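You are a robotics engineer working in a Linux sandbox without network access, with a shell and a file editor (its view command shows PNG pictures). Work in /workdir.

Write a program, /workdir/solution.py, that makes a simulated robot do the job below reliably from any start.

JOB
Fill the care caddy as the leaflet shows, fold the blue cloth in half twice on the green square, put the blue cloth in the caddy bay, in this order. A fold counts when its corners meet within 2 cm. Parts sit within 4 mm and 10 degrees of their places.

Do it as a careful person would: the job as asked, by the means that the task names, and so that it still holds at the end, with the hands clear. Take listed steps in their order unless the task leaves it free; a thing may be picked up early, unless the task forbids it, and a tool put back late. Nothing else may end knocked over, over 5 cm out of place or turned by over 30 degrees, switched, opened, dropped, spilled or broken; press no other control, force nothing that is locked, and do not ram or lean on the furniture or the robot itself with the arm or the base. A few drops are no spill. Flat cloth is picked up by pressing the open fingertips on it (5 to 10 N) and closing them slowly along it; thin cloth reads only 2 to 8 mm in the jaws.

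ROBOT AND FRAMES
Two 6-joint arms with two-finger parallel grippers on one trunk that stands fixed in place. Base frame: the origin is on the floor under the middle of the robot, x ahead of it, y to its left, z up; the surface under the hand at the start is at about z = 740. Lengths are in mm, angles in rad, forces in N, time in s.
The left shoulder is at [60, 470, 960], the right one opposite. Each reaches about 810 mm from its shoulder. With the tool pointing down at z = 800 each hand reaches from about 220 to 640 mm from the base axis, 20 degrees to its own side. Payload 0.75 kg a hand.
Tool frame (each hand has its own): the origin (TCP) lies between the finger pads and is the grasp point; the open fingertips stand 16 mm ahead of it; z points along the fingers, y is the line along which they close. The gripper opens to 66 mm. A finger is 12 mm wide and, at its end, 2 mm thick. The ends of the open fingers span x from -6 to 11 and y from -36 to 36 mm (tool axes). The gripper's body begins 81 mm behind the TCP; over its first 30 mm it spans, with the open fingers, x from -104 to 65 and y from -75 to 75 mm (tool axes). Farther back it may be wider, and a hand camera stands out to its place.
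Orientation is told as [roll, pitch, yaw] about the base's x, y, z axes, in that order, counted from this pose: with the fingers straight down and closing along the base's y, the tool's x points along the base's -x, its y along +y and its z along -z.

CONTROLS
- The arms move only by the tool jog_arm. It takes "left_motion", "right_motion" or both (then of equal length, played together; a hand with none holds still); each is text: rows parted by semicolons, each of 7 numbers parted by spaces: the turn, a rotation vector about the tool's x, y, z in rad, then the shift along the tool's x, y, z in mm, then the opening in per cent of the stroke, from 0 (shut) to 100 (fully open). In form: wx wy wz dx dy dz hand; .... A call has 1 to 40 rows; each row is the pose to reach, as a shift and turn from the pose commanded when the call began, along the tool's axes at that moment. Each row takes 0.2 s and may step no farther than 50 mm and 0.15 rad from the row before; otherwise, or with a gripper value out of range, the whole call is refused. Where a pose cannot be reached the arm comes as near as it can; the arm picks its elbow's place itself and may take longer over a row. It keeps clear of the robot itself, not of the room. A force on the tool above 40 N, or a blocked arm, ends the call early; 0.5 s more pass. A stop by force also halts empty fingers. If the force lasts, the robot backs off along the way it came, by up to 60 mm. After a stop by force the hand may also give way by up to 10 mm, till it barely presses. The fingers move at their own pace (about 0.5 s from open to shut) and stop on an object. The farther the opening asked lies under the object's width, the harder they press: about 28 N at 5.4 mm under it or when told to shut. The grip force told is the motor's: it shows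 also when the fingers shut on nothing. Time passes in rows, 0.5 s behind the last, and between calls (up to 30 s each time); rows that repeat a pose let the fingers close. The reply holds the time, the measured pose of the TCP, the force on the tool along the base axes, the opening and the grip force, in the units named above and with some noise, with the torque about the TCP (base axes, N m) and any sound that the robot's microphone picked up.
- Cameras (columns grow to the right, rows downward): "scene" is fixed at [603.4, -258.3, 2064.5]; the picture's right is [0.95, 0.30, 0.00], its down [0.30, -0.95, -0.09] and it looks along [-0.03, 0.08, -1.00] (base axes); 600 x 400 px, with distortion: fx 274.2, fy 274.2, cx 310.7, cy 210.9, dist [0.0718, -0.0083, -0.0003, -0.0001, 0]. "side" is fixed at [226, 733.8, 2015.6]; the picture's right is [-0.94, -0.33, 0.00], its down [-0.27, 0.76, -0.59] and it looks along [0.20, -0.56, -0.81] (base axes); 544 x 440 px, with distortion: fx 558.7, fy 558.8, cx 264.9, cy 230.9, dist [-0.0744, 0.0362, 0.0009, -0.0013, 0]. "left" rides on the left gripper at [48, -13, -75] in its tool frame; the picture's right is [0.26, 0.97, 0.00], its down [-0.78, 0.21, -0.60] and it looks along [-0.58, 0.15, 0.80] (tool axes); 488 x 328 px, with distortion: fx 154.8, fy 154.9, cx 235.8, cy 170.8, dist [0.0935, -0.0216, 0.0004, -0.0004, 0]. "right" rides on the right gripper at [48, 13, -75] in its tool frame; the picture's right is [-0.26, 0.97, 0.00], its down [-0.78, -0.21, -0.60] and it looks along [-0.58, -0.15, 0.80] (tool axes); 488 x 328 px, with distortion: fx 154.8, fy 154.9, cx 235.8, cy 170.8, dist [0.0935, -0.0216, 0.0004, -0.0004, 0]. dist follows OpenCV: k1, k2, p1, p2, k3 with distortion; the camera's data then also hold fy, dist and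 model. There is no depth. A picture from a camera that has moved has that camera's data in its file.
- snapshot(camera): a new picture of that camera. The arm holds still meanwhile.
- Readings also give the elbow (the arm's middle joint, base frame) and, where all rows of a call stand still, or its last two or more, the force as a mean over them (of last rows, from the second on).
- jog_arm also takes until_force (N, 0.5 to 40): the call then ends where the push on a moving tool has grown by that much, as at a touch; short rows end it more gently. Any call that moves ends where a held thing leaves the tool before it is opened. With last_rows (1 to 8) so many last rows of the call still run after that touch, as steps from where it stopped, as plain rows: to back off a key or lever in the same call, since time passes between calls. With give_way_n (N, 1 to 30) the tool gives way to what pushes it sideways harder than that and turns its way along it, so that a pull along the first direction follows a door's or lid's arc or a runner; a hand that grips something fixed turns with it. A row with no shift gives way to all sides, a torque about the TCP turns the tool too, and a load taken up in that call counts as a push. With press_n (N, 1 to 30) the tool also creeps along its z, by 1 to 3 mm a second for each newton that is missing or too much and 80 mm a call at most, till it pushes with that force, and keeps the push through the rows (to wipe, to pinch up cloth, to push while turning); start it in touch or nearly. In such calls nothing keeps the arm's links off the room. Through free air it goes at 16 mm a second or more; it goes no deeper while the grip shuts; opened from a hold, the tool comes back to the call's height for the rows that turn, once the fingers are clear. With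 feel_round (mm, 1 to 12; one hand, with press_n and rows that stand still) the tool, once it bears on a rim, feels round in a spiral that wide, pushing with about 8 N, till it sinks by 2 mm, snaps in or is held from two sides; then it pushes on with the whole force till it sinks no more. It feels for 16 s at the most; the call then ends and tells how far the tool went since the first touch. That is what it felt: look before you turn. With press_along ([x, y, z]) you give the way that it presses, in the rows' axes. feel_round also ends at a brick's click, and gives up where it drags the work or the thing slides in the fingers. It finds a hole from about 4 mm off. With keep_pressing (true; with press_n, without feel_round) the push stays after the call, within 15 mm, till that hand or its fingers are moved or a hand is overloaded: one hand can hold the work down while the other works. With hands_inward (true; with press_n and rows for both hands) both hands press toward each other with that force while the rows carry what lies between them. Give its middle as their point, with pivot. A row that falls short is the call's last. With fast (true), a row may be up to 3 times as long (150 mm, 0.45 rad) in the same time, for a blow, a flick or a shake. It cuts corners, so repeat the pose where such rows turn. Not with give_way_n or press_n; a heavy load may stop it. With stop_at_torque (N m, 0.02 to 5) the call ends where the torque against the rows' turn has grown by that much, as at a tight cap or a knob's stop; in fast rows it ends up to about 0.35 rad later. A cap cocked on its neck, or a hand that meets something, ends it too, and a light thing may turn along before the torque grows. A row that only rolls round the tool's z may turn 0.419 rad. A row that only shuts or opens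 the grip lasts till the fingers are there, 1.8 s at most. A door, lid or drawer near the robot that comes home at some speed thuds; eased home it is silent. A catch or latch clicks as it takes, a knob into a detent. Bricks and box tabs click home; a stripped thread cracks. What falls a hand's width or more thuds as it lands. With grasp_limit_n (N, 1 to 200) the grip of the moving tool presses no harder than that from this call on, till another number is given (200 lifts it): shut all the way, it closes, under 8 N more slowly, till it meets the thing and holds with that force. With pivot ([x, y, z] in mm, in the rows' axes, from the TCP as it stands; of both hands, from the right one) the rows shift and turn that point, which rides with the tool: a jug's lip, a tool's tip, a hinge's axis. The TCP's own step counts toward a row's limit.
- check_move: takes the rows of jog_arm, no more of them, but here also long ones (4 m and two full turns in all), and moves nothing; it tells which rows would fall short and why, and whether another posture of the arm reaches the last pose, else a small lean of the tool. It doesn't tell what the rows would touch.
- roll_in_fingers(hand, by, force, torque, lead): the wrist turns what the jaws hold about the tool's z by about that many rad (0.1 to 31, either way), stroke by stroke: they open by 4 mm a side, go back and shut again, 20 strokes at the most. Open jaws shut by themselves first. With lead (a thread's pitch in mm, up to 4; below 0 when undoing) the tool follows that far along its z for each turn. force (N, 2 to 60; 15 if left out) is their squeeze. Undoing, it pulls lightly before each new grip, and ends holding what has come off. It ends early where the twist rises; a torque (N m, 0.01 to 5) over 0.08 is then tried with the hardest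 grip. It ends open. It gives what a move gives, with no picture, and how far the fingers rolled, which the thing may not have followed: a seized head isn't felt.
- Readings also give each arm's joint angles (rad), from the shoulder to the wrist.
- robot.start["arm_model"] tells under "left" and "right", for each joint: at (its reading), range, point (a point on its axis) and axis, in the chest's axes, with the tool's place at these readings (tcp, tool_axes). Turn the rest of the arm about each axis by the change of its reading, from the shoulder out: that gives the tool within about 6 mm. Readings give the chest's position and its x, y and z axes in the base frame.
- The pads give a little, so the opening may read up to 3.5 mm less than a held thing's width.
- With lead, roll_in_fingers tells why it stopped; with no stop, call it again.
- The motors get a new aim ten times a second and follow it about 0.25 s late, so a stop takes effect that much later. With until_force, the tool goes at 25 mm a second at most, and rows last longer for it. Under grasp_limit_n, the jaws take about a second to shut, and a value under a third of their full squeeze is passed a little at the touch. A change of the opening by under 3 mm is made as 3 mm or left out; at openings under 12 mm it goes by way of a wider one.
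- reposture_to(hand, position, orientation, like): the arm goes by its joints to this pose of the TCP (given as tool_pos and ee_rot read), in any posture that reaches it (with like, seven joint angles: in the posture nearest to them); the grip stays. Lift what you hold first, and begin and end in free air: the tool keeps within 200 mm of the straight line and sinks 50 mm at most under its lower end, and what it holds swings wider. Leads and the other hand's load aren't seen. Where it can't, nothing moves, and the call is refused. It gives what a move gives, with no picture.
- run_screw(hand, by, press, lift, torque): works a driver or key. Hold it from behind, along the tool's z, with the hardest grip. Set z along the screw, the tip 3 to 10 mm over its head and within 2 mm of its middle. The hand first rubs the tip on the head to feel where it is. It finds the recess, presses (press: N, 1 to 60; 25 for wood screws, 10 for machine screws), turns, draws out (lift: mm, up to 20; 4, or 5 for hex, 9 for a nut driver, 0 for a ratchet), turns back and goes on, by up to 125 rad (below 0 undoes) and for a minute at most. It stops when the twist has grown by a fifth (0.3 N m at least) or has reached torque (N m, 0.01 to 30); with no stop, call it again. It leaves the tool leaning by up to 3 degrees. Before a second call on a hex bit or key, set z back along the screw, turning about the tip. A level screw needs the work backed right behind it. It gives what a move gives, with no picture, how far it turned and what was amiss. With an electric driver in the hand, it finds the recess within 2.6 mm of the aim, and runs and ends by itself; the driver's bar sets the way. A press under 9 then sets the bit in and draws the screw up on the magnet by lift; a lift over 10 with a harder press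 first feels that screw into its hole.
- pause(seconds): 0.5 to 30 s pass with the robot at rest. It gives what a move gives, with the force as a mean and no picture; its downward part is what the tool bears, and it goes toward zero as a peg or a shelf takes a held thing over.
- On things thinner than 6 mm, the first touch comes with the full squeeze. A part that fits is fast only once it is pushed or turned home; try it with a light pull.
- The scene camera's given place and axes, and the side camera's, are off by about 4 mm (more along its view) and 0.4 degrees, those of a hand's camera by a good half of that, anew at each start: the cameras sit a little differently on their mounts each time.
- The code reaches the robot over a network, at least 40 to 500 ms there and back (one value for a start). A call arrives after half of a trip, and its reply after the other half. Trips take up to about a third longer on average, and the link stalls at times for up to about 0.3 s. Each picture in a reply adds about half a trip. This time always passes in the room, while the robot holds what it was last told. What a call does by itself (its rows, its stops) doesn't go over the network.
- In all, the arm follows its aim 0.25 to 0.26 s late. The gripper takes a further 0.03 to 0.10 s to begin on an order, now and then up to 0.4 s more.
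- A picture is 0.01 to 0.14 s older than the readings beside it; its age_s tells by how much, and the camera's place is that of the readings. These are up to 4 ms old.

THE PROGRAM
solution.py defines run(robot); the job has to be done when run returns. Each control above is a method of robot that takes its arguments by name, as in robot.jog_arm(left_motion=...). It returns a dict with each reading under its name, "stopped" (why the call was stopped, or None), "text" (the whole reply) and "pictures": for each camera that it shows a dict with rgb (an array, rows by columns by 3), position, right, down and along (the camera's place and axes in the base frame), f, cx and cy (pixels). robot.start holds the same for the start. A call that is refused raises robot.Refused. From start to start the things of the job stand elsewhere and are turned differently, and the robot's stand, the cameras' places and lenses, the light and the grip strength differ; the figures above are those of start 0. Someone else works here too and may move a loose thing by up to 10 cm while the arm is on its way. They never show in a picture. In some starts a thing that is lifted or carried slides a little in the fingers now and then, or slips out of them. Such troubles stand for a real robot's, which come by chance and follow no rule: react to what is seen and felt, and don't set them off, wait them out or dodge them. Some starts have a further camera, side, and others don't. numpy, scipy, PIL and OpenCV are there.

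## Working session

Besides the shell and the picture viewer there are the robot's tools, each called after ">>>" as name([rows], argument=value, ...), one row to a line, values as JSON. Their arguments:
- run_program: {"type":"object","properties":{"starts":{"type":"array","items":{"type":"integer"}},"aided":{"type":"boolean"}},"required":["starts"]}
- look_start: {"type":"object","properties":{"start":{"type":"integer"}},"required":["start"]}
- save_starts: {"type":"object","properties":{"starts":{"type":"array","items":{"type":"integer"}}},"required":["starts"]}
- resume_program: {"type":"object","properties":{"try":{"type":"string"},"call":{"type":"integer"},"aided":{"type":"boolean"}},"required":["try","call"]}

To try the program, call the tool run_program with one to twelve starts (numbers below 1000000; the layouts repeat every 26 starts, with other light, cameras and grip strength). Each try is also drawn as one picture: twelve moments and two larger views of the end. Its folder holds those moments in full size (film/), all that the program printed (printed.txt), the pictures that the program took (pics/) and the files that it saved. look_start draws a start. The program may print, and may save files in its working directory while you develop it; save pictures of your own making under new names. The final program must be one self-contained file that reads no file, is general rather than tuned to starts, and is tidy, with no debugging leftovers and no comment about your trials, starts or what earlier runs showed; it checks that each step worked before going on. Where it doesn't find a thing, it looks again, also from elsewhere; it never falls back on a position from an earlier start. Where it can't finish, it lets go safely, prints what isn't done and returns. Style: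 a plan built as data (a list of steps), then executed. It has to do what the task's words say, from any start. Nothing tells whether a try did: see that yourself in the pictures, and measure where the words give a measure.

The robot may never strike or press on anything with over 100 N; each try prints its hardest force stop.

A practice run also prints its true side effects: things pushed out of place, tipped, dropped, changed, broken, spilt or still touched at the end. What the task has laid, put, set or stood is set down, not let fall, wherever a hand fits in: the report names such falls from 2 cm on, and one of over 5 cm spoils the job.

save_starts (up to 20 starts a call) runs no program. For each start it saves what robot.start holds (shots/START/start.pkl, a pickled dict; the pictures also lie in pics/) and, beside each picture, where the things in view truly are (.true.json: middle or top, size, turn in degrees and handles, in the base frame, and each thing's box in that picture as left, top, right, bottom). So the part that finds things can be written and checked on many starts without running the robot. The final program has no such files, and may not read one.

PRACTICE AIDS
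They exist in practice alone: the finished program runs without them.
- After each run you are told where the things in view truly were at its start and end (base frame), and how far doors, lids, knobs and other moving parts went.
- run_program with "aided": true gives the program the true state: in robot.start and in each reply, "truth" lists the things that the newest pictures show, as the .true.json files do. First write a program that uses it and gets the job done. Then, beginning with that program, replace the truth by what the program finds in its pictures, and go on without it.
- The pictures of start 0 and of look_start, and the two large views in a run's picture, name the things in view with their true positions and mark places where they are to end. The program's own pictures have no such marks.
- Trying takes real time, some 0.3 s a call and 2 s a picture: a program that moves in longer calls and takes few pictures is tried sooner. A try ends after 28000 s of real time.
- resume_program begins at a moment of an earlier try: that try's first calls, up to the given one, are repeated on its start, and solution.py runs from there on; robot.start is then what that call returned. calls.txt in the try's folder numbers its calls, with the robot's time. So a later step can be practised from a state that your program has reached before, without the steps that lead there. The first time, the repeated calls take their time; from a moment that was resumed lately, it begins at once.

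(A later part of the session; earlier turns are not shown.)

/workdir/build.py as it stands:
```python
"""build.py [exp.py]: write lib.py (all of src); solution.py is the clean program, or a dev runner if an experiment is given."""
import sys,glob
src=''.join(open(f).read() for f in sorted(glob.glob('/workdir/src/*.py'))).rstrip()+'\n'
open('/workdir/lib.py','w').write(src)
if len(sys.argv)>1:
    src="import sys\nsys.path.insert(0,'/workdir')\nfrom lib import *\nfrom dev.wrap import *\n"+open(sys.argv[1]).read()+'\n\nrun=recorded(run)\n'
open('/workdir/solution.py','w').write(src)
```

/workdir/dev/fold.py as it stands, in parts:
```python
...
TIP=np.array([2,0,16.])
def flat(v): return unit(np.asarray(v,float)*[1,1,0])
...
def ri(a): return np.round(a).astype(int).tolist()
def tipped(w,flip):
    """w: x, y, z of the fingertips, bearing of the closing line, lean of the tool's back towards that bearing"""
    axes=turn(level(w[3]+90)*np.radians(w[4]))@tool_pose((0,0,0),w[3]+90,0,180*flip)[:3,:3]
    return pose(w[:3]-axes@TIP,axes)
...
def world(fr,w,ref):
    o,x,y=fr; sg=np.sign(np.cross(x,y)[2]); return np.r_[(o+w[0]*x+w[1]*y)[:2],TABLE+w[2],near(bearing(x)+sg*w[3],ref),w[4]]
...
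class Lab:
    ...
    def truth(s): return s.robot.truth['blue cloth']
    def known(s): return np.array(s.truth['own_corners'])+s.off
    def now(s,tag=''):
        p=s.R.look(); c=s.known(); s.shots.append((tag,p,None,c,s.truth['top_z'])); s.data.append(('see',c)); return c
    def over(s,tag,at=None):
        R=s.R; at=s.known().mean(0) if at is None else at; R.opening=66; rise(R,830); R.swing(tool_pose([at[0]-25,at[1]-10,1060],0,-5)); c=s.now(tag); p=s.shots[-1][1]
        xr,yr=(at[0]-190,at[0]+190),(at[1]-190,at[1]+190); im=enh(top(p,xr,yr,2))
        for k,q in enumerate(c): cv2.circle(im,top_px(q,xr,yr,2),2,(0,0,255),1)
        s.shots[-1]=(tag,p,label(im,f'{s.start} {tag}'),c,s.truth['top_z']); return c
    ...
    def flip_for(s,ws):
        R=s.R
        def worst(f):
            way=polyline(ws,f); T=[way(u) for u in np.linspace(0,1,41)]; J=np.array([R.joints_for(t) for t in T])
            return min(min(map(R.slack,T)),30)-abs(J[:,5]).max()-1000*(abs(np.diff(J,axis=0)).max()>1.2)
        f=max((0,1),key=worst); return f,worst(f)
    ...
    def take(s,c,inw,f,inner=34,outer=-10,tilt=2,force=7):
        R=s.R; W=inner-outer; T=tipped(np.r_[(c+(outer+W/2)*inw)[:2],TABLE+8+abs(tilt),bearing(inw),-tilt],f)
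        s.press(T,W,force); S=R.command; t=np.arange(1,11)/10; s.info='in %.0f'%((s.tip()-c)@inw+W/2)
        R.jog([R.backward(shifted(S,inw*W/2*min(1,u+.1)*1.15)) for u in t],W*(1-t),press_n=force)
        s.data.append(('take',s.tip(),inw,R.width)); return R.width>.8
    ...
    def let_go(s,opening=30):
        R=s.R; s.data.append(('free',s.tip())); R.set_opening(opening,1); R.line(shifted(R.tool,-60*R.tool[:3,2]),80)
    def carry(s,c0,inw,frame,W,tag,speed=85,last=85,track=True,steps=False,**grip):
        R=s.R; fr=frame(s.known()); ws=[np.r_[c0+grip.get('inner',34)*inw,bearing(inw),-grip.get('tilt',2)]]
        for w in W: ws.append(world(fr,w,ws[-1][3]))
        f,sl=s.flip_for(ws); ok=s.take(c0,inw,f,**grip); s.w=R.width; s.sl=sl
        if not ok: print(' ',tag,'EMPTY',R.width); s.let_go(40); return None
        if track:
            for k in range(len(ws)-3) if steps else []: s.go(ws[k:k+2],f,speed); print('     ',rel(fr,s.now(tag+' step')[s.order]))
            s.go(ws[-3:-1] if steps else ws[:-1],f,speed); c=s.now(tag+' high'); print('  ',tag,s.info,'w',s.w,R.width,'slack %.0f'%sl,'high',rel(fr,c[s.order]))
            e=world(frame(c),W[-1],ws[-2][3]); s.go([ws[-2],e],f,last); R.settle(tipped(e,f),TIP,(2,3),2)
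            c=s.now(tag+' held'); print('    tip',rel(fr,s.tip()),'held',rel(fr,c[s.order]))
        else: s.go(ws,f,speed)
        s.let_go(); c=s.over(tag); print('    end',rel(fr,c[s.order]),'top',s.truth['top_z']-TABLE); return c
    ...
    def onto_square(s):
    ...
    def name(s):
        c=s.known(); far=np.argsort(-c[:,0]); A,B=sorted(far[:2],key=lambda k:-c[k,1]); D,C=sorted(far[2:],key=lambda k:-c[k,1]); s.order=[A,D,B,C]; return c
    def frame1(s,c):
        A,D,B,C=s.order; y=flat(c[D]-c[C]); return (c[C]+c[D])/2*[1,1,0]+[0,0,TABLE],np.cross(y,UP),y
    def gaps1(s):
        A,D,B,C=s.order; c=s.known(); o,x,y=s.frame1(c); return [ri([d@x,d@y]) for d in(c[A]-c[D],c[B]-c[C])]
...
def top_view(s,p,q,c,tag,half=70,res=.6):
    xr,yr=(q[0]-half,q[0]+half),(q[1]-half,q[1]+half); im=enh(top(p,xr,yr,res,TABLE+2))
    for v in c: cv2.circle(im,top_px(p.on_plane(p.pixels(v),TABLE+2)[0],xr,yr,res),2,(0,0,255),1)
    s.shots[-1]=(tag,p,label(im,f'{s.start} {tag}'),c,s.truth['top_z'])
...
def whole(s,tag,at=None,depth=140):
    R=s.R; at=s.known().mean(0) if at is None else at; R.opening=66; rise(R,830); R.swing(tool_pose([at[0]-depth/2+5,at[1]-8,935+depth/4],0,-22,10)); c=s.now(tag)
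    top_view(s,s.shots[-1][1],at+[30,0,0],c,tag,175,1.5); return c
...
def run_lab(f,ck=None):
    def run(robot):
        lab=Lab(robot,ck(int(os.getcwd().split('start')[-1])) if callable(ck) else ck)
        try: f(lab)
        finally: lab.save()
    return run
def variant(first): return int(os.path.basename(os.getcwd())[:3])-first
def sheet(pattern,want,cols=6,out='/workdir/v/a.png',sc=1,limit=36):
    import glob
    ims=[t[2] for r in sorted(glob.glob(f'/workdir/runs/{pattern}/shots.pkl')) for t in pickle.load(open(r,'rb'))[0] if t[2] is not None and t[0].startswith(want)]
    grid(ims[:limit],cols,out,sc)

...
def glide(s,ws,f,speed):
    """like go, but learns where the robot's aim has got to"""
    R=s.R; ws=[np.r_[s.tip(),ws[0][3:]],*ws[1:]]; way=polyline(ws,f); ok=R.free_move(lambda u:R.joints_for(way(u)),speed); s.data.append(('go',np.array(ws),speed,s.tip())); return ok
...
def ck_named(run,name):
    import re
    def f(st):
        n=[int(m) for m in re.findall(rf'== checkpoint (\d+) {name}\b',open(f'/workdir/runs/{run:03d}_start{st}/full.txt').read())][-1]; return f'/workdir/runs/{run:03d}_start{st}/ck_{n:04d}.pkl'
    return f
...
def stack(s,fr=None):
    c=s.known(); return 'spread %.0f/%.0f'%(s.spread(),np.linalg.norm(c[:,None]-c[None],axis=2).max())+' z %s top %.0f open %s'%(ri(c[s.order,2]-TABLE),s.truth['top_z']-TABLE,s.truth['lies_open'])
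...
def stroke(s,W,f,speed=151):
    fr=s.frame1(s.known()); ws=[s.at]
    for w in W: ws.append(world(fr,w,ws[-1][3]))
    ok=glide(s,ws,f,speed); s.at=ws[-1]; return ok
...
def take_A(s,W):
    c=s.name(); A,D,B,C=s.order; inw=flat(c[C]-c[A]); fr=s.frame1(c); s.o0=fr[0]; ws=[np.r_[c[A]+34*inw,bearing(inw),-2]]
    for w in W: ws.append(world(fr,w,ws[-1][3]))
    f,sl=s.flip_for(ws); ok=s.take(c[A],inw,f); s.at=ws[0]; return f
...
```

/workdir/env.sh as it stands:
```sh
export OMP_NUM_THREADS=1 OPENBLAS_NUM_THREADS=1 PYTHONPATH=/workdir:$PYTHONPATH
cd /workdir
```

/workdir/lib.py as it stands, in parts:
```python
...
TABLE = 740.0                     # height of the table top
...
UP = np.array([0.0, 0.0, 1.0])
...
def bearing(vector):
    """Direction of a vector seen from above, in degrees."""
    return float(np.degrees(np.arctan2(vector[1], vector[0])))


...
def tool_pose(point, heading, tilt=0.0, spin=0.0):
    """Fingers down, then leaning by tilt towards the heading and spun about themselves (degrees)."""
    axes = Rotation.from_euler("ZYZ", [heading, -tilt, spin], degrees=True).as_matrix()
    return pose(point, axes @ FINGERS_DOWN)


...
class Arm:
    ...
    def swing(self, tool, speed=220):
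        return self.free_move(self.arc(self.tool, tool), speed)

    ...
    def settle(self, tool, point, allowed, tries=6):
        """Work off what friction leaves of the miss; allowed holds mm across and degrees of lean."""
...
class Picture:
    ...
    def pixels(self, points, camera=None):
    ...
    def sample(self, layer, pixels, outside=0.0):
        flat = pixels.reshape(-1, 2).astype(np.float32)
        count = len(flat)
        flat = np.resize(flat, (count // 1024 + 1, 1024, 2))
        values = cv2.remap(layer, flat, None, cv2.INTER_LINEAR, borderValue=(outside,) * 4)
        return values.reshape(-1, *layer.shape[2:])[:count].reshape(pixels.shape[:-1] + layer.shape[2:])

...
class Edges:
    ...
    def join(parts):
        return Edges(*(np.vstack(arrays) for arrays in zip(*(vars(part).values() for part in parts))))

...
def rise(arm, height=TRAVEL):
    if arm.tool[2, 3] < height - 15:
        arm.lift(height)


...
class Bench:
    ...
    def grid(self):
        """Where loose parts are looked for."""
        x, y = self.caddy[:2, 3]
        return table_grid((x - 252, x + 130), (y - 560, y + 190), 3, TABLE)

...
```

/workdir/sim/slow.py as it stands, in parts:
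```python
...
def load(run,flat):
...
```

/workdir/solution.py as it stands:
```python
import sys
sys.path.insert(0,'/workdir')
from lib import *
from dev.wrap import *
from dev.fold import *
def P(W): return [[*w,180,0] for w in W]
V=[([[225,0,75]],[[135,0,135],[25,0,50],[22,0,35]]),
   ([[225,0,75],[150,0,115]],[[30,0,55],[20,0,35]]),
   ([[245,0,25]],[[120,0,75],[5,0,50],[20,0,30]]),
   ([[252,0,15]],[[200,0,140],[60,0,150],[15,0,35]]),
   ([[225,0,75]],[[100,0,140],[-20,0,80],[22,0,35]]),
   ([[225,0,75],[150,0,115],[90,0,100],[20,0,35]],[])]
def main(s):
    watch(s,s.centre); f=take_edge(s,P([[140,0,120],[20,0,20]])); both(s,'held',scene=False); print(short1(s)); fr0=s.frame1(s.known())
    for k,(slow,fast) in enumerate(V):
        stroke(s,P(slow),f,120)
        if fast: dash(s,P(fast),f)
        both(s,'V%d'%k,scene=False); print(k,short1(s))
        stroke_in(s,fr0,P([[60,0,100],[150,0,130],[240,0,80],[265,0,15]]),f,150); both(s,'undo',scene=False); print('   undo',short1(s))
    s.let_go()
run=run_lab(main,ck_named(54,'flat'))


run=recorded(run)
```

View /workdir/v/a.png

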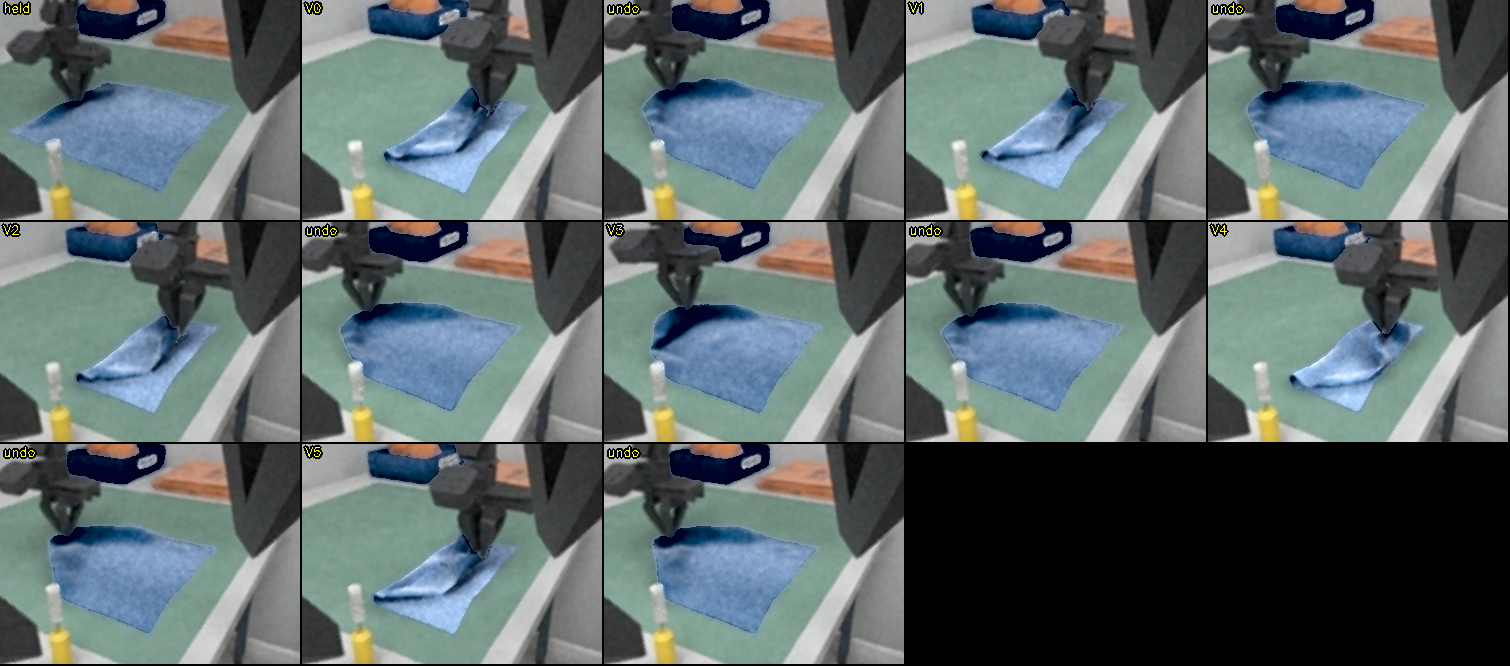

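```bash
cd /workdir; . ./env.sh; for r in runs/06[4-9]_*; do echo $r; grep -h "tip \[" $r/full.txt | cut -c1-150 | tail -n 8; done; cat exp/hand2.py exp/hand3.py | head -n 50
```

```text
runs/064_start5
2 tip [-29, -28, 86] A [-31, -18, 101] B [114, -222, 1] E [34, 137, 3] F [114, -222, 1] bottom [10, 8] -2 w281
3 tip [-7, 37, 122] A [-4, 47, 137] B [-5, -180, 1] E [63, 130, 15] F [132, -148, 15] bottom [10, 8] -2 w281
4 tip [2, 106, 25] A [10, 117, 40] B [-30, -150, 1] E [64, 130, 13] F [124, -144, 1] bottom [3, 22] -3 w280
5 tip [130, 20, 168] A [137, 30, 182] B [-22, -122, 32] E [139, 31, 166] F [124, -145, 2] bottom [4, 23] -3 w281
6 tip [182, 40, 94] A [187, 51, 108] B [-9, -70, 19] E [198, 50, 77] F [122, -141, 6] bottom [10, 23] -5 w282
7 tip [135, 21, 167] A [142, 31, 181] B [-20, -89, 18] E [143, 32, 165] F [123, -140, 5] bottom [10, 23] -5 w282
8 tip [45, 108, 67] A [53, 118, 81] B [-16, -81, 18] E [132, 50, 15] F [123, -141, 5] bottom [9, 23] -5 w282
9 tip [28, 121, 18] A [36, 132, 32] B [-18, -83, 1] E [110, 82, 7] F [122, -145, 9] bottom [2, 24] -2 w282
runs/065_start7
  3 tip [98, -29, 120] A [90, -21, 136] B [283, -142, 2] E [77, 83, 1] F [283, -142, 2] bottom [8, 8] -1 w282
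  4 tip [60, 61, 172] A [57, 71, 188] B [25, -94, 2] E [31, 133, 11] F [141, -148, 1] bottom [8, 8] -1 w282
  5 tip [-12, -12, 123] A [-14, 0, 139] B [24, -94, 3] E [32, 134, 9] F [141, -147, 5] bottom [8, 8] -1 w282
  6 tip [1, 62, 109] A [4, 73, 125] B [23, -94, 3] E [33, 135, 7] F [141, -146, 7] bottom [8, 8] -1 w282
  7 tip [58, 67, 129] A [63, 78, 146] B [23, -94, 3] E [33, 134, 8] F [141, -145, 6] bottom [8, 8] -2 w282
  8 tip [28, 116, 61] A [36, 125, 77] B [18, -95, 3] E [57, 112, 15] F [124, -142, 30] bottom [1, 14] 3 w282
  9 tip [20, 121, 19] A [27, 133, 34] B [16, -90, 3] E [35, 134, 4] F [105, -143, 7] bottom [-2, 18] 3 w282
tip [10, 132, 75] A [13, 131, 3] B [16, -89, 3] E [34, 135, 6] F [105, -142, 4] bottom [-2, 17] 3 w281 792.0
runs/066_start5
  2 tip [42, 87, 32] A [278, 101, 10] B [46, 91, 43] E [278, 101, 10] F [271, 87, 18] bottom [20, -13] 2 w281
  3 tip [-26, 28, 87] A [140, 176, 1] B [-24, 33, 98] E [182, 107, 15] F [34, -136, 7] bottom [18, -14] 2 w282
  4 tip [-6, -36, 123] A [50, 156, 1] B [-5, -32, 133] E [155, 123, 12] F [70, -137, 6] bottom [16, -14] 1 w282
  5 tip [-2, -109, 25] A [30, 141, 2] B [-5, -105, 35] E [140, 121, 1] F [87, -135, 6] bottom [15, -25] 2 w281
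  6 tip [125, -24, 168] A [19, 95, 3] B [124, -20, 177] E [141, 128, 1] F [93, -95, 109] bottom [22, -31] 6 w282
  7 tip [44, -106, 66] A [19, 95, 3] B [40, -102, 75] E [142, 129, 1] F [135, -145, 14] bottom [21, -32] 6 w281
  8 tip [16, -123, 17] A [20, 95, 3] B [12, -120, 26] E [124, 130, 4] F [123, -144, 21] bottom [20, -32] 5 w282
tip [16, -122, 76] A [20, 95, 3] B [-3, -120, 9] E [126, 128, 21] F [124, -144, 20] bottom [20, -32] 5 w282 778.0
runs/067_start7
  1 tip [100, 1, 93] A [155, 28, 11] B [153, -38, 5] E [155, 127, 16] F [141, -145, 9] bottom [8, 0] 0 w282
  2 tip [12, 1, 84] A [72, 27, 8] B [87, -33, 10] E [106, 135, 1] F [103, -143, 6] bottom [8, 0] 0 w282
  3 tip [-52, 0, 52] A [35, 28, 5] B [41, -40, 4] E [88, 134, 1] F [87, -140, 1] bottom [2, 0] 0 w282
  4 tip [-62, -1, 30] A [33, 29, 6] B [39, -45, 4] E [89, 133, 1] F [88, -140, 1] bottom [-36, 0] 1 w282
  5 tip [-43, -2, 70] A [32, 28, 5] B [41, -44, 4] E [88, 132, 1] F [86, -141, 6] bottom [-43, 2] -0 w281
  6 tip [8, 0, 70] A [30, 29, 3] B [42, -44, 3] E [88, 133, 1] F [86, -141, 5] bottom [-43, 2] -0 w281
  7 tip [25, 0, 17] A [29, 34, 3] B [41, -43, 3] E [88, 133, 1] F [86, -141, 5] bottom [-43, 2] -0 w281
tip [27, -1, 152] A [29, 33, 3] B [41, -43, 3] E [88, 133, 1] F [86, -141, 5] bottom [-43, 2] -0 w281 776.0
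runs/068_start5
  0 tip [217, -6, 88] A [247, 49, 1] B [250, -65, 1] E [204, 102, 11] F [206, -119, 10] bottom [8, 0] 1 w282
  1 tip [132, -6, 172] A [156, -2, 82] B [187, -3, 93] E [153, 98, 64] F [134, -121, 38] bottom [15, 0] 4 w283
  2 tip [59, -1, 202] A [61, -13, 118] B [104, 28, 128] E [85, 122, 42] F [101, -113, 58] bottom [16, 0] 4 w283
  3 tip [-18, -1, 153] A [-5, -10, 68] B [17, 48, 84] E [52, 131, 1] F [70, -103, 23] bottom [15, 0] 5 w283
  4 tip [-67, 0, 62] A [-46, -2, 2] B [-34, 38, 4] E [52, 133, 1] F [49, -134, 14] bottom [14, -1] 4 w282
  5 tip [-21, 1, 40] A [-46, -1, 2] B [-32, 38, 4] E [53, 133, 1] F [49, -134, 14] bottom [14, -1] 4 w282
  6 tip [24, 0, 19] A [-44, 1, 2] B [-26, 34, 13] E [53, 133, 1] F [48, -133, 17] bottom [14, -1] 4 w282
tip [23, 1, 155] A [-44, -1, 2] B [-33, 34, 12] E [53, 133, 1] F [48, -133, 16] bottom [14, -1] 4 w282 787.0
runs/069_start5
   5 tip [189, 118, 70] A [193, 123, 83] B [-20, -8, 1] E [199, 129, 68] F [94, -136, 23] bottom [16, 29] -1 w281
   6 tip [121, 118, 116] A [126, 121, 130] B [-20, -9, 1] E [154, 130, 12] F [94, -135, 23] bottom [16, 29] -1 w281
   7 tip [61, 119, 90] A [66, 122, 104] B [-20, -8, 1] E [140, 131, 1] F [94, -134, 23] bottom [16, 28] -0 w280
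   8 tip [17, 121, 19] A [19, 128, 33] B [-21, -9, 1] E [132, 128, 15] F [87, -139, 8] bottom [16, 29] -0 w281
A tip [5, 131, 145] A [-5, 131, 1] B [-21, -9, 1] E [133, 128, 14] F [87, -139, 7] bottom [16, 29] -0 w281 41.0
   0 tip [22, -104, 64] A [-16, 99, 1] B [23, -105, 61] E [124, 132, 1] F [122, -148, 4] bottom [12, 30] -1 w272
   1 tip [19, -119, 16] A [-18, 92, 1] B [20, -119, 13] E [124, 128, 2] F [122, -146, 4] bottom [12, 28] -1 w273
B tip [11, -126, 144] A [-18, 92, 1] B [-4, -113, 1] E [123, 129, 1] F [122, -146, 4] bottom [12, 28] -1 w273 32.0
from dev.fold import *
def main(s):
    watch(s,s.centre)
    if s.start==7:
        W=[[190,60,50,215,0],[120,-10,45,215,0],[40,-90,30,215,0],[100,-30,120,215,0],[60,60,170,190,0],[-10,-10,120,190,0],[0,60,110,160,0],[60,70,130,150,0],[10,125,60,140,0],[13,124,17,130,15]]; f=take_A(s,W)
    else:
        W=np.array([[190,60,50,215,0],[120,-10,45,215,0],[40,-90,30,215,0],*M1[1:]]); W[:,1]*=-1; W[:,3]=360-W[:,3]; W[-1,4]=0
        c=s.name(); A,D,B,C=s.order; inw=flat(c[D]-c[B]); fr=s.frame1(c); s.o0=fr[0]; ws=[np.r_[c[B]+34*inw,bearing(inw),-2]]
        for w in W: ws.append(world(fr,w,ws[-1][3]))
        f,sl=s.flip_for(ws); print('slack',sl); s.take(c[B],inw,f); s.at=ws[0]
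    for k,w in enumerate(W): stroke(s,[w],f); both(s,str(k),scene=False); print(' ',k,state1(s))
    s.let_go(); both(s,'end',scene=False); print(state1(s),s.truth['top_z'])
run=run_lab(main,ck_named(54,'flat'))
from dev.fold import *
def main(s):
    watch(s,s.centre)
    W={7:[[190,0,60],[100,0,90],[10,0,80],[-60,0,50],[-100,0,30],[-50,0,70],[10,0,70],[25,0,17]],
       5:[[220,0,90],[140,0,170],[60,0,200],[-20,0,150],[-70,0,60],[-20,0,40],[25,0,17]]}[s.start]
    W=[[*w,180,0] for w in W]; f=take_edge(s,W)
    for k,w in enumerate(W): stroke(s,[w],f); both(s,str(k),scene=False); print(' ',k,state1(s))
    s.let_go(); rise(s.R); both(s,'end',scene=False); print(state1(s),s.truth['top_z'])
run=run_lab(main,ck_named(54,'flat'))
```

```bash
cd /workdir; . ./env.sh; grep -h "tip \[" runs/070_*/full.txt | cut -c1-120 | head -n 9; python -c "
from dev.fold import *
import glob
ims=[t[2] for t in pickle.load(open(glob.glob('runs/070_*/shots.pkl')[0],'rb'))[0] if t[2] is not None][:8]+[t[2] for t in pickle.load(open(glob.glob('runs/069_*/shots.pkl')[0],'rb'))[0] if t[2] is not None][1:13]
grid(ims,5)"
```

```text
   0 tip [171, 87, 45] A [174, 81, 59] B [283, -130, 1] E [172, 129, 11] F [283, -130, 1] bottom [6, 8] -0 w282
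   1 tip [78, 33, 23] A [78, 26, 36] B [275, -117, 1] E [120, 131, 13] F [275, -117, 1] bottom [6, 8] -0 w281
A tip [61, 27, 145] A [91, 83, 6] B [276, -117, 1] E [120, 131, 14] F [276, -117, 1] bottom [6, 8] -0 w282 27.0
   0 tip [206, -103, 85] A [94, 79, 6] B [207, -101, 99] E [120, 130, 15] F [198, -123, 75] bottom [6, 10] -4 w282
   1 tip [147, -90, 127] A [94, 79, 6] B [146, -87, 141] E [119, 130, 15] F [167, -101, 94] bottom [4, 11] -12 w281
   2 tip [71, -103, 114] A [121, 59, 12] B [70, -100, 127] E [119, 129, 16] F [122, -147, 3] bottom [4, 11] -12 w281
   3 tip [36, -69, 20] A [129, 52, 6] B [32, -69, 33] E [119, 129, 16] F [123, -146, 6] bottom [4, 11] -12 w281
B tip [23, -81, 144] A [129, 52, 5] B [10, -78, 6] E [119, 129, 16] F [126, -142, 23] bottom [4, 11] -12 w281 37.0
   0 tip [76, 37, 82] A [78, 38, 99] B [-7, -75, 3] E [77, 109, 38] F [121, -110, 6] bottom [43, 28] -6 w274
```

View /workdir/v/a.png

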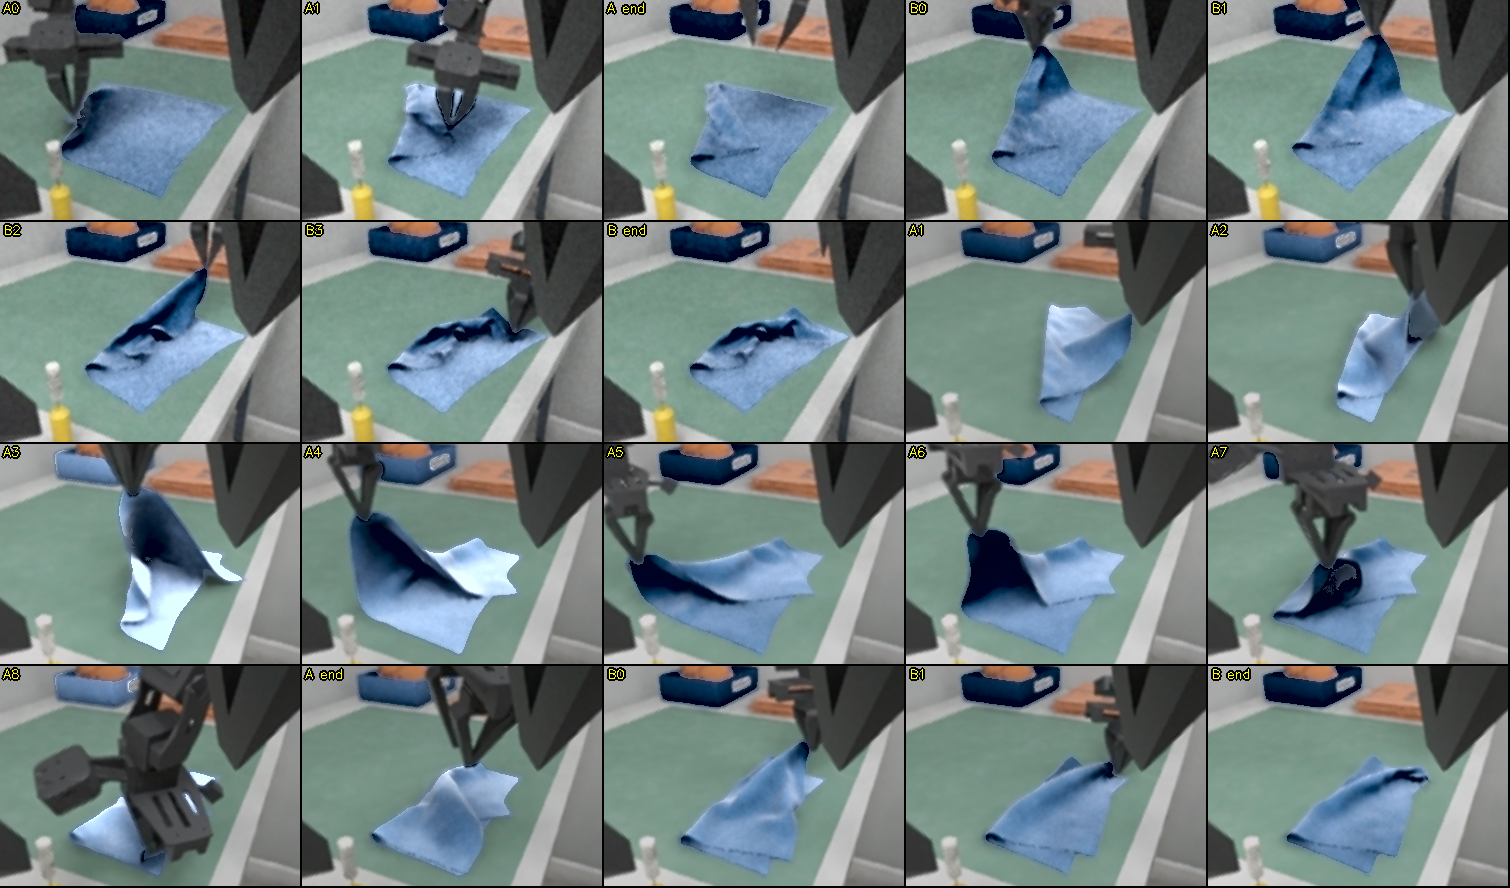

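```bash
cd /workdir; . ./env.sh; cat >> dev/fold.py <<'E'
def profile(s,p):
    """the crease: how far the silhouette reaches from the open edge, from the A side to the B side"""
    c=s.known(); o,x,y=s.frame1(c); t=np.arange(60,220,2.); out=[]
    for v in(125,85,45,0,-45,-85,-125):
        rgb=p.sample(p.rgb,p.pixels(o+t[:,None]*x+v*y+UP*8)); b=(rgb[:,2]-rgb[:,1])/(rgb.sum(1)+.02)>.03; out.append(int(t[np.nonzero(b)[0].max()]) if b.any() else 0)
    return out
def result1(s,tag):
    c=whole(s,tag); p=s.shots[-1][1]; A,D,B,C=s.order; fr=s.frame1(c); o=s.gaps1()
    print(tag,'A',o[0],'B',o[1],'top %.0f'%(s.truth['top_z']-TABLE),'crease',profile(s,p),'drift',ri(fr[0]-s.o0)[:2],'%.0f'%bearing(fr[1]))
def fold_with(s,W,tag,speed=151,track=2):
    W=np.array(W,float); f=take_A(s,W); s.now('held'); stroke(s,W[:-track],f,speed); s.now('high'); stroke(s,W[-track:],f,110)
    s.R.settle(tipped(s.at,f),TIP,(2,3),2); s.let_go(); result1(s,tag)
E
cat > exp/m1.py <<'E'
from dev.fold import *
head=[[137,-31,50,205,0],[-30,-28,84,195,0],[-8,38,122,170,0]]
tail=[[130,65,115,145,0],[110,92,85,140,0],[60,112,70,140,0],[16,123,17,135,15]]
V={'M3':head+[[60,25,155,160,0],[120,20,160,150,0]]+tail,
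   'M4':head+[[-4,120,24,140,0],[133,21,169,150,0]]+tail}
def main(s):
    n=list(V)[variant(74)%len(V)]; fold_with(s,V[n],n)
run=run_lab(main,ck_named(54,'flat'))
E
python build.py exp/m1.py
```

```text
(no output)
```

>>> resume_program(try="054_start7", call=59, aided=true)

```text
start 7: the program ran to its end; ended at 182 s after 12 calls; force stops 0; side effects: none; picture: runs/074_start7/film.png
truly, at the start (base frame, mm): grease tub middle [356.0, 228.0, 764.0], turned 39.0 degrees; oil bottle middle [407.0, 60.0, 785.0], turned 23.0 degrees; red nozzle brush middle [392.0, -102.0, 793.0], turned -92.0 degrees; yellow nozzle brush middle [427.0, -226.0, 793.0], turned -94.0 degrees; purple nozzle brush middle [388.0, -36.0, 793.0], turned -79.0 degrees; grease tub lid middle [385.0, 130.0, 746.0], turned -162.0 degrees; oil bottle cap middle [409.0, -152.0, 749.0], turned 113.0 degrees; blue cloth middle [618.0, -195.0, 741.0], its own corners [[468.0, -53.0, 741.0], [476.0, -334.0, 741.0], [759.0, -332.0, 741.0], [752.0, -51.0, 743.0]], 100% lying open; green square top [627.0, -565.0, 740.0], turned 90.0 degrees; caddy bay top [562.0, 50.0, 744.0], turned 90.0 degrees; care caddy middle [562.0, 105.0, 750.0], turned -90.0 degrees
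truly, at the end (base frame, mm): grease tub middle [356.0, 228.0, 764.0], turned 39.0 degrees; oil bottle middle [407.0, 60.0, 785.0], turned 23.0 degrees; red nozzle brush middle [392.0, -102.0, 793.0], turned -92.0 degrees; yellow nozzle brush middle [427.0, -226.0, 793.0], turned -94.0 degrees; purple nozzle brush middle [388.0, -36.0, 793.0], turned -79.0 degrees; grease tub lid middle [385.0, 130.0, 746.0], turned -162.0 degrees; oil bottle cap middle [409.0, -152.0, 749.0], turned 113.0 degrees; blue cloth middle [416.0, -457.0, 745.0], its own corners [[342.0, -316.0, 741.0], [356.0, -597.0, 741.0], [353.0, -584.0, 743.0], [374.0, -312.0, 748.0]], 48% lying open; green square top [627.0, -565.0, 740.0], turned 90.0 degrees; caddy bay top [562.0, 50.0, 744.0], turned 90.0 degrees; seal tin middle [522.0, 667.0, 750.0], turned -78.0 degrees; fuse carton middle [612.0, 663.0, 750.0], turned -96.0 degrees
M3 A [32, 2] B [-2, 13] top 32 crease [106, 122, 138, 144, 144, 144, 140] drift [-2, 8] 3
calls 12 wall 70 cpu 1
```

>>> resume_program(try="054_start7", call=59, aided=true)

```text
start 7: the program ran to its end; ended at 184 s after 12 calls; force stops 0; side effects: none; picture: runs/075_start7/film.png
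truly, at the start (base frame, mm): grease tub middle [356.0, 228.0, 764.0], turned 39.0 degrees; oil bottle middle [407.0, 60.0, 785.0], turned 23.0 degrees; red nozzle brush middle [392.0, -102.0, 793.0], turned -92.0 degrees; yellow nozzle brush middle [427.0, -226.0, 793.0], turned -94.0 degrees; purple nozzle brush middle [388.0, -36.0, 793.0], turned -79.0 degrees; grease tub lid middle [385.0, 130.0, 746.0], turned -162.0 degrees; oil bottle cap middle [409.0, -152.0, 749.0], turned 113.0 degrees; blue cloth middle [618.0, -195.0, 741.0], its own corners [[468.0, -53.0, 741.0], [476.0, -334.0, 741.0], [759.0, -332.0, 741.0], [752.0, -51.0, 743.0]], 100% lying open; green square top [627.0, -565.0, 740.0], turned 90.0 degrees; caddy bay top [562.0, 50.0, 744.0], turned 90.0 degrees; care caddy middle [562.0, 105.0, 750.0], turned -90.0 degrees
truly, at the end (base frame, mm): grease tub middle [356.0, 228.0, 764.0], turned 39.0 degrees; oil bottle middle [407.0, 60.0, 785.0], turned 23.0 degrees; red nozzle brush middle [392.0, -102.0, 793.0], turned -92.0 degrees; yellow nozzle brush middle [427.0, -226.0, 793.0], turned -94.0 degrees; purple nozzle brush middle [388.0, -36.0, 793.0], turned -79.0 degrees; grease tub lid middle [385.0, 130.0, 746.0], turned -162.0 degrees; oil bottle cap middle [409.0, -152.0, 749.0], turned 113.0 degrees; blue cloth middle [417.0, -448.0, 745.0], its own corners [[340.0, -315.0, 741.0], [358.0, -596.0, 741.0], [329.0, -546.0, 741.0], [355.0, -325.0, 743.0]], 52% lying open; green square top [627.0, -565.0, 740.0], turned 90.0 degrees; caddy bay top [562.0, 50.0, 744.0], turned 90.0 degrees; seal tin middle [522.0, 667.0, 750.0], turned -78.0 degrees; fuse carton middle [612.0, 663.0, 750.0], turned -96.0 degrees
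M4 A [14, -11] B [-26, 52] top 36 crease [142, 140, 140, 146, 140, 130, 122] drift [-2, 9] 4
calls 12 wall 75 cpu 1
```

>>> resume_program(try="054_start5", call=58, aided=true)

```text
start 5: the program ran to its end; ended at 187 s after 12 calls; force stops 0; side effects: none; picture: runs/076_start5/film.png
truly, at the start (base frame, mm): grease tub middle [310.0, 216.0, 764.0], turned 100.0 degrees; oil bottle middle [394.0, -87.0, 785.0], turned 147.0 degrees; red nozzle brush middle [308.0, -87.0, 793.0], turned -75.0 degrees; yellow nozzle brush middle [391.0, -194.0, 793.0], turned -64.0 degrees; purple nozzle brush middle [361.0, 33.0, 793.0], turned -57.0 degrees; grease tub lid middle [294.0, 75.0, 746.0], turned 90.0 degrees; oil bottle cap middle [338.0, -228.0, 749.0], turned 133.0 degrees; blue cloth middle [576.0, -182.0, 741.0], its own corners [[425.0, -46.0, 751.0], [438.0, -324.0, 741.0], [720.0, -314.0, 741.0], [704.0, -33.0, 743.0]], 100% lying open; green square top [577.0, -565.0, 740.0], turned 90.0 degrees; caddy bay top [512.0, 50.0, 744.0], turned 90.0 degrees; care caddy middle [512.0, 105.0, 750.0], turned -90.0 degrees
truly, at the end (base frame, mm): grease tub middle [310.0, 216.0, 764.0], turned 100.0 degrees; oil bottle middle [394.0, -87.0, 785.0], turned 147.0 degrees; red nozzle brush middle [308.0, -87.0, 793.0], turned -75.0 degrees; yellow nozzle brush middle [391.0, -194.0, 793.0], turned -64.0 degrees; purple nozzle brush middle [361.0, 33.0, 793.0], turned -57.0 degrees; grease tub lid middle [294.0, 75.0, 746.0], turned 90.0 degrees; oil bottle cap middle [338.0, -228.0, 749.0], turned 133.0 degrees; blue cloth middle [384.0, -456.0, 743.0], its own corners [[302.0, -318.0, 741.0], [322.0, -599.0, 741.0],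 [323.0, -591.0, 743.0], [327.0, -318.0, 742.0]], 52% lying open; green square top [577.0, -565.0, 740.0], turned 90.0 degrees; caddy bay top [512.0, 50.0, 744.0], turned 90.0 degrees; seal tin middle [472.0, 667.0, 750.0], turned -78.0 degrees; fuse carton middle [562.0, 663.0, 750.0], turned -96.0 degrees; white spares box right front ear middle [480.0, 770.0, 741.0], turned to -0.0 degrees (shut 90.0, open 0.0); care caddy middle [512.0, 105.0, 750.0], turned -90.0 degrees; filter cartridge middle [652.0, 668.0, 750.0], turned -90.0 degrees
truly, parts that move: white spares box right front ear turns from 90 (shut) to 0 (open) degrees: -0 at the start, -0 to -0 on the way, -0 at the end
M3 A [25, -2] B [2, 8] top 17 crease [146, 142, 142, 146, 146, 144, 138] drift [-2, 9] 4
calls 12 wall 69 cpu 1
```

>>> resume_program(try="054_start5", call=58, aided=true)

```text
start 5: the program ran to its end; ended at 186 s after 14 calls; force stops 0; side effects: none; picture: runs/077_start5/film.png
truly, at the start (base frame, mm): grease tub middle [310.0, 216.0, 764.0], turned 100.0 degrees; oil bottle middle [394.0, -87.0, 785.0], turned 147.0 degrees; red nozzle brush middle [308.0, -87.0, 793.0], turned -75.0 degrees; yellow nozzle brush middle [391.0, -194.0, 793.0], turned -64.0 degrees; purple nozzle brush middle [361.0, 33.0, 793.0], turned -57.0 degrees; grease tub lid middle [294.0, 75.0, 746.0], turned 90.0 degrees; oil bottle cap middle [338.0, -228.0, 749.0], turned 133.0 degrees; blue cloth middle [576.0, -182.0, 741.0], its own corners [[425.0, -46.0, 751.0], [438.0, -324.0, 741.0], [720.0, -314.0, 741.0], [704.0, -33.0, 743.0]], 100% lying open; green square top [577.0, -565.0, 740.0], turned 90.0 degrees; caddy bay top [512.0, 50.0, 744.0],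 turned 90.0 degrees; care caddy middle [512.0, 105.0, 750.0], turned -90.0 degrees
truly, at the end (base frame, mm): grease tub middle [310.0, 216.0, 764.0], turned 100.0 degrees; oil bottle middle [394.0, -87.0, 785.0], turned 147.0 degrees; red nozzle brush middle [308.0, -87.0, 793.0], turned -75.0 degrees; yellow nozzle brush middle [391.0, -194.0, 793.0], turned -64.0 degrees; purple nozzle brush middle [361.0, 33.0, 793.0], turned -57.0 degrees; grease tub lid middle [294.0, 75.0, 746.0], turned 90.0 degrees; oil bottle cap middle [338.0, -228.0, 749.0], turned 133.0 degrees; blue cloth middle [383.0, -450.0, 742.0], its own corners [[314.0, -305.0, 741.0], [311.0, -586.0, 741.0], [311.0, -580.0, 742.0], [334.0, -306.0, 742.0]], 53% lying open; green square top [577.0, -565.0, 740.0], turned 90.0 degrees; caddy bay top [512.0, 50.0, 744.0], turned 90.0 degrees; seal tin middle [472.0, 667.0, 750.0], turned -78.0 degrees; fuse carton middle [562.0, 663.0, 750.0], turned -96.0 degrees; white spares box right front ear middle [480.0, 770.0, 741.0], turned to -0.0 degrees (shut 90.0, open 0.0); care caddy middle [512.0, 105.0, 750.0], turned -90.0 degrees; filter cartridge middle [652.0, 668.0, 750.0], turned -90.0 degrees
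truly, parts that move: white spares box right front ear turns from 90 (shut) to 0 (open) degrees: -0 at the start, -0 to -0 on the way, -0 at the end
M4 A [20, -1] B [0, 6] top 17 crease [142, 142, 144, 146, 144, 142, 136] drift [-2, 22] -1
calls 14 wall 49 cpu 1
```

```bash
cd /workdir; . ./env.sh; python -c "
from dev.fold import *
sheet('07[4-7]_*',('M',),4)"
```

```text
(no output)
```

View /workdir/v/a.png

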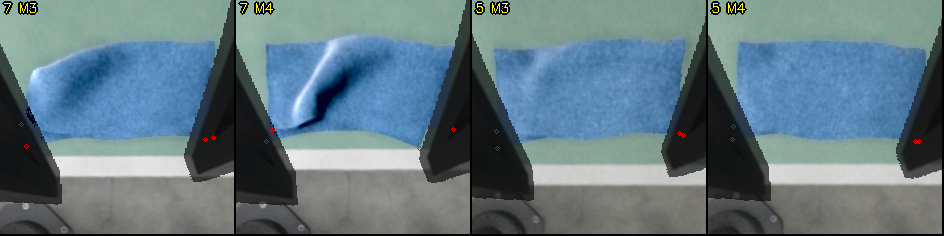

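```bash
cd /workdir; for r in runs/054_* runs/043_* runs/048_*; do echo $r $(tail -n 1 $r/full.txt) $(stat -c %w $r/full.txt | cut -c12-19) $(stat -c %y $r/full.txt | cut -c12-19); done; nproc; free -g | head -n 2; ps aux --sort=-%cpu | head -n 4 | cut -c1-150
```

```text
runs/054_start18 calls 109 wall 315 cpu 8 02:48:10 02:53:25
runs/054_start27 calls 113 wall 335 cpu 9 02:47:48 02:53:23
runs/054_start31 calls 104 wall 285 cpu 9 02:47:49 02:52:34
runs/054_start34 calls 108 wall 306 cpu 9 02:48:12 02:53:19
runs/054_start44 calls 108 wall 325 cpu 9 02:47:49 02:53:14
runs/054_start5 calls 119 wall 294 cpu 8 02:48:11 02:53:06
runs/054_start50 calls 109 wall 346 cpu 9 02:47:50 02:53:36
runs/054_start7 calls 119 wall 294 cpu 9 02:48:10 02:53:04
runs/054_start83 calls 107 wall 290 cpu 9 02:47:50 02:52:40
runs/054_start85 calls 114 wall 352 cpu 9 02:47:50 02:53:42
runs/043_start0 calls 361 wall 427 cpu 29 23:56:08 00:03:15
runs/043_start1 calls 338 wall 502 cpu 52 23:55:45 00:04:07
runs/043_start10 calls 415 wall 484 cpu 29 23:55:46 00:03:51
runs/043_start12 calls 381 wall 462 cpu 35 23:56:08 00:03:50
runs/043_start16 calls 352 wall 479 cpu 29 23:55:46 00:03:45
runs/043_start17 calls 349 wall 466 cpu 35 23:55:44 00:03:31
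runs/043_start2 calls 272 wall 362 cpu 24 23:55:46 00:01:48
runs/043_start22 calls 380 wall 454 cpu 32 23:55:46 00:03:19
runs/043_start3 calls 335 wall 394 cpu 29 23:56:04 00:02:38
runs/043_start4 calls 417 wall 480 cpu 33 23:56:08 00:04:07
runs/043_start6 calls 351 wall 592 cpu 158 23:56:08 00:06:00
runs/043_start7 calls 341 wall 414 cpu 30 23:56:05 00:02:59
runs/048_start1 calls 76 wall 259 cpu 7 01:59:43 02:04:02
runs/048_start18 calls 78 wall 273 cpu 8 01:59:12 02:03:45
runs/048_start19 calls 56 wall 151 cpu 7 01:59:42 02:02:13
runs/048_start24 calls 74 wall 272 cpu 8 01:59:11 02:03:44
runs/048_start27 calls 79 wall 250 cpu 8 01:59:11 02:03:21
runs/048_start31 calls 76 wall 288 cpu 8 01:59:12 02:04:00
runs/048_start44 calls 76 wall 277 cpu 8 01:59:11 02:03:48
runs/048_start5 calls 76 wall 270 cpu 8 01:59:12 02:03:42
runs/048_start7 calls 63 wall 184 cpu 7 01:59:40 02:02:44
runs/048_start8 calls 76 wall 248 cpu 8 01:59:40 02:03:49
2
               total        used        free      shared  buff/cache   available
Mem:               3           0           3           0           0           3
USER       PID %CPU %MEM    VSZ   RSS TTY      STAT START   TIME COMMAND
agent    11596  7.6  0.0   5760  3008 ?        S    05:00   0:00 bash /dev/fd/3
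root         1  0.3  0.3  66028 14108 ?        S<Ll Dec25   2:13 /process_api --firecracker-init --addr 0.0.0.0:2024 --max-ws-buffer-size 32768 --bloc
```

```bash
cd /workdir; . ./env.sh; cat > dev/lab2.py <<'E'
from dev.fold import *
def idx(s,n): return [s.order['ADBC'.index(k)] for k in n]
def at(s,n,c=None): c=s.known() if c is None else c; return c[idx(s,n)].mean(0)
def corner_frame(s,target,c=None):
    """origin in the lower corner(s); u along the way the flap came from, v along the other edge"""
    o=at(s,target,c)*[1,1,0]+[0,0,TABLE]; y=flat(at(s,'D',c)-at(s,'C',c)); x=np.cross(y,UP)
    if target in('D','C'): return o,x,(-y if target=='D' else y)
    u=s.along if target=='BC' else -s.along; return o,u,np.cross(s.along,UP)
def plan(fr,first,W):
    ws=[first]
    for w in W: ws.append(world(fr,[*w,0][:5],ws[-1][3]))
    return ws
def hold(s,held,fr,yaw,W,inner=34,outer=-10,tilt=2,side=0):
    o,u,v=fr; d=u*np.cos(np.radians(yaw))+v*np.sin(np.radians(yaw)); c=at(s,held)+side*v
    s.at=np.r_[(c+inner*d)[:2],TABLE+3,bearing(d),-tilt]; s.f,s.sl=s.flip_for(plan(fr,s.at,W)); return s.take(c,d,s.f,inner,outer,tilt)
def move(s,fr,W,speed=151):
    ws=plan(fr,s.at,W); s.at=ws[-1]; return glide(s,ws,s.f,speed)
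def drop(s):
    s.R.settle(tipped(s.at,s.f),TIP,(2,3),2); s.let_go()
def above(s,tag,at=None):
    R=s.R; at=np.array(s.truth['centre'])+s.off if at is None else at; R.opening=66; rise(R,830); R.swing(tool_pose([at[0]-125,at[1]-10,985],0,-25,10)); c=s.now(tag)
    top_view(s,s.shots[-1][1],np.array(s.truth['centre'])+s.off,c,tag,175,1.75); return c
def pairs(s):
    return {n:np.array(rel(corner_frame(s,t),at(s,n))[:2]) for n,t in('AD','BC')}
def report1(s,tag):
    c=above(s,tag); p=s.shots[-1][1]; fr=s.frame1(c); g=pairs(s)
    print('  R',tag,'A',g['A'].tolist(),'B',g['B'].tolist(),'top %.0f'%(s.truth['top_z']-TABLE),'crease',profile(s,p),'drift',ri(fr[0]-s.o0)[:2],'%.0f'%bearing(fr[1])); return g
def first_fold(s,tag,held,W,stops,yaw=135,side=0,inner=34,**kw):
    s.name(); target={'A':'D','B':'C'}[held]; free='B' if held=='A' else 'A'; s.o0=s.frame1(s.known())[0]
    for t in range(2):
        if hold(s,held,corner_frame(s,target),yaw,W,inner,inner-44,side=side): break
        s.let_go(40); s.over('again')
    s.now('held'); fr=corner_frame(s,target); trail=[]
    for a,b in zip([0,*stops],[*stops,len(W)]):
        move(s,fr,W[a:b])
        if b<len(W):
            s.now('step'); out=np.array(rel(corner_frame(s,target),np.array(s.truth['corners'])+s.off)); trail.append(str(rel(corner_frame(s,{'A':'D','B':'C'}[free]),at(s,free))).replace(' ',''))
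    drop(s); print('  R   free corner',*trail,'slack %.0f'%s.sl); return report1(s,tag)
def report2(s,tag,fr):
    c=above(s,tag); o=at(s,s.base)*[1,1,0]+[0,0,TABLE]
    print('  R',tag,stack(s),'ADBC',str(rel((o,*fr[1:]),c[s.order])).replace(' ',''),'drift',rel(fr,o)[:2])
def second_fold(s,tag,held,W,stops,yaw=135,side=0,inner=44,outer=-16,tilt=4):
    s.along=flat(at(s,'AD')-at(s,'BC')); s.base=target='BC' if held=='AD' else 'AD'
    for t in range(2):
        if hold(s,held,corner_frame(s,target),yaw,W,inner,outer,tilt,side): break
        s.let_go(40); s.over('again')
    w=s.R.width; fr0=corner_frame(s,target)
    for a,b in zip([0,*stops],[*stops,len(W)]):
        s.now('step'); fr=corner_frame(s,target); held_at=rel((s.tip()*[1,1,0]+[0,0,TABLE],*fr[1:]),s.known()[idx(s,held)]-UP*(s.tip()[2]-TABLE)); move(s,fr,W[a:b],110)
    drop(s); print('  R   w',w,'in hand',held_at,'slack %.0f'%s.sl); report2(s,tag,fr0)
def results(pattern):
    import glob
    rows=[(l.split('_start')[1],[t[3:].rstrip() for t in open(l+'/full.txt') if t.startswith('  R') or 'Error' in t or 'Refused' in t]) for l in glob.glob('/workdir/runs/'+pattern)]
    for st,ls in sorted(rows,key=lambda r:int(r[0])):
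        print('==',st); print('\n'.join(ls))
def table(pattern,want,cols=6,out='/workdir/v/a.png'):
    import glob
    runs=sorted(glob.glob(f'/workdir/runs/{pattern}/shots.pkl'),key=lambda r:int(r.split('_start')[1].split('/')[0])); ims=[]
    for w in want:
        for r in runs:
            got=[t[2] for t in pickle.load(open(r,'rb'))[0] if t[2] is not None and t[0].startswith(w)]; ims.append(got[-1] if got else np.zeros((9,9,3),np.uint8))
    grid(ims,cols,out)
STARTS=[1,5,7,8,18,24,27,31,33,34,44,50]
E
cat > exp/b1.py <<'E'
from dev.lab2 import *
M5=np.array([(137,171,50,155,0),(-30,168,84,165,0),(-8,102,122,190,0),(40,90,150,200,0),(100,80,150,210,0),(115,60,110,215,0),(75,60,70,220,0),(28,40,62,220,0),(18,18,17,225,15)],float)
E5=M5+[0,-12,-4,0,0]; E5[:,3]=[165,170,180,185,190,190,185,180,180]; E5[-1]=(24,9,17,180,15)
W2=[[210,60,90,145],[130,110,100,165],[50,100,80,195],[35,50,60,215],[22,22,22,225,15]]
W3=[[215,45,80,150],[140,60,115,180],[60,55,90,205],[25,35,60,220],[22,22,22,225,15]]
def main(s):
    s.onto_square(); k=STARTS.index(s.start)
    if k%3==0: g=first_fold(s,'one M5','A',M5,[3,6])
    elif k%3==1: g=first_fold(s,'one E5','A',E5,[3,6],180,12,30)
    else: g=first_fold(s,'one mirr','B',M5,[3,6])
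    s.ck('one')
    if max(map(norm,g.values()))<32: second_fold(s,'two W%d'%(2+k%2),'AD',[W2,W3][k%2],[4]); s.ck('two')
run=run_lab(main)
E
python build.py exp/b1.py
```

```text
(no output)
```

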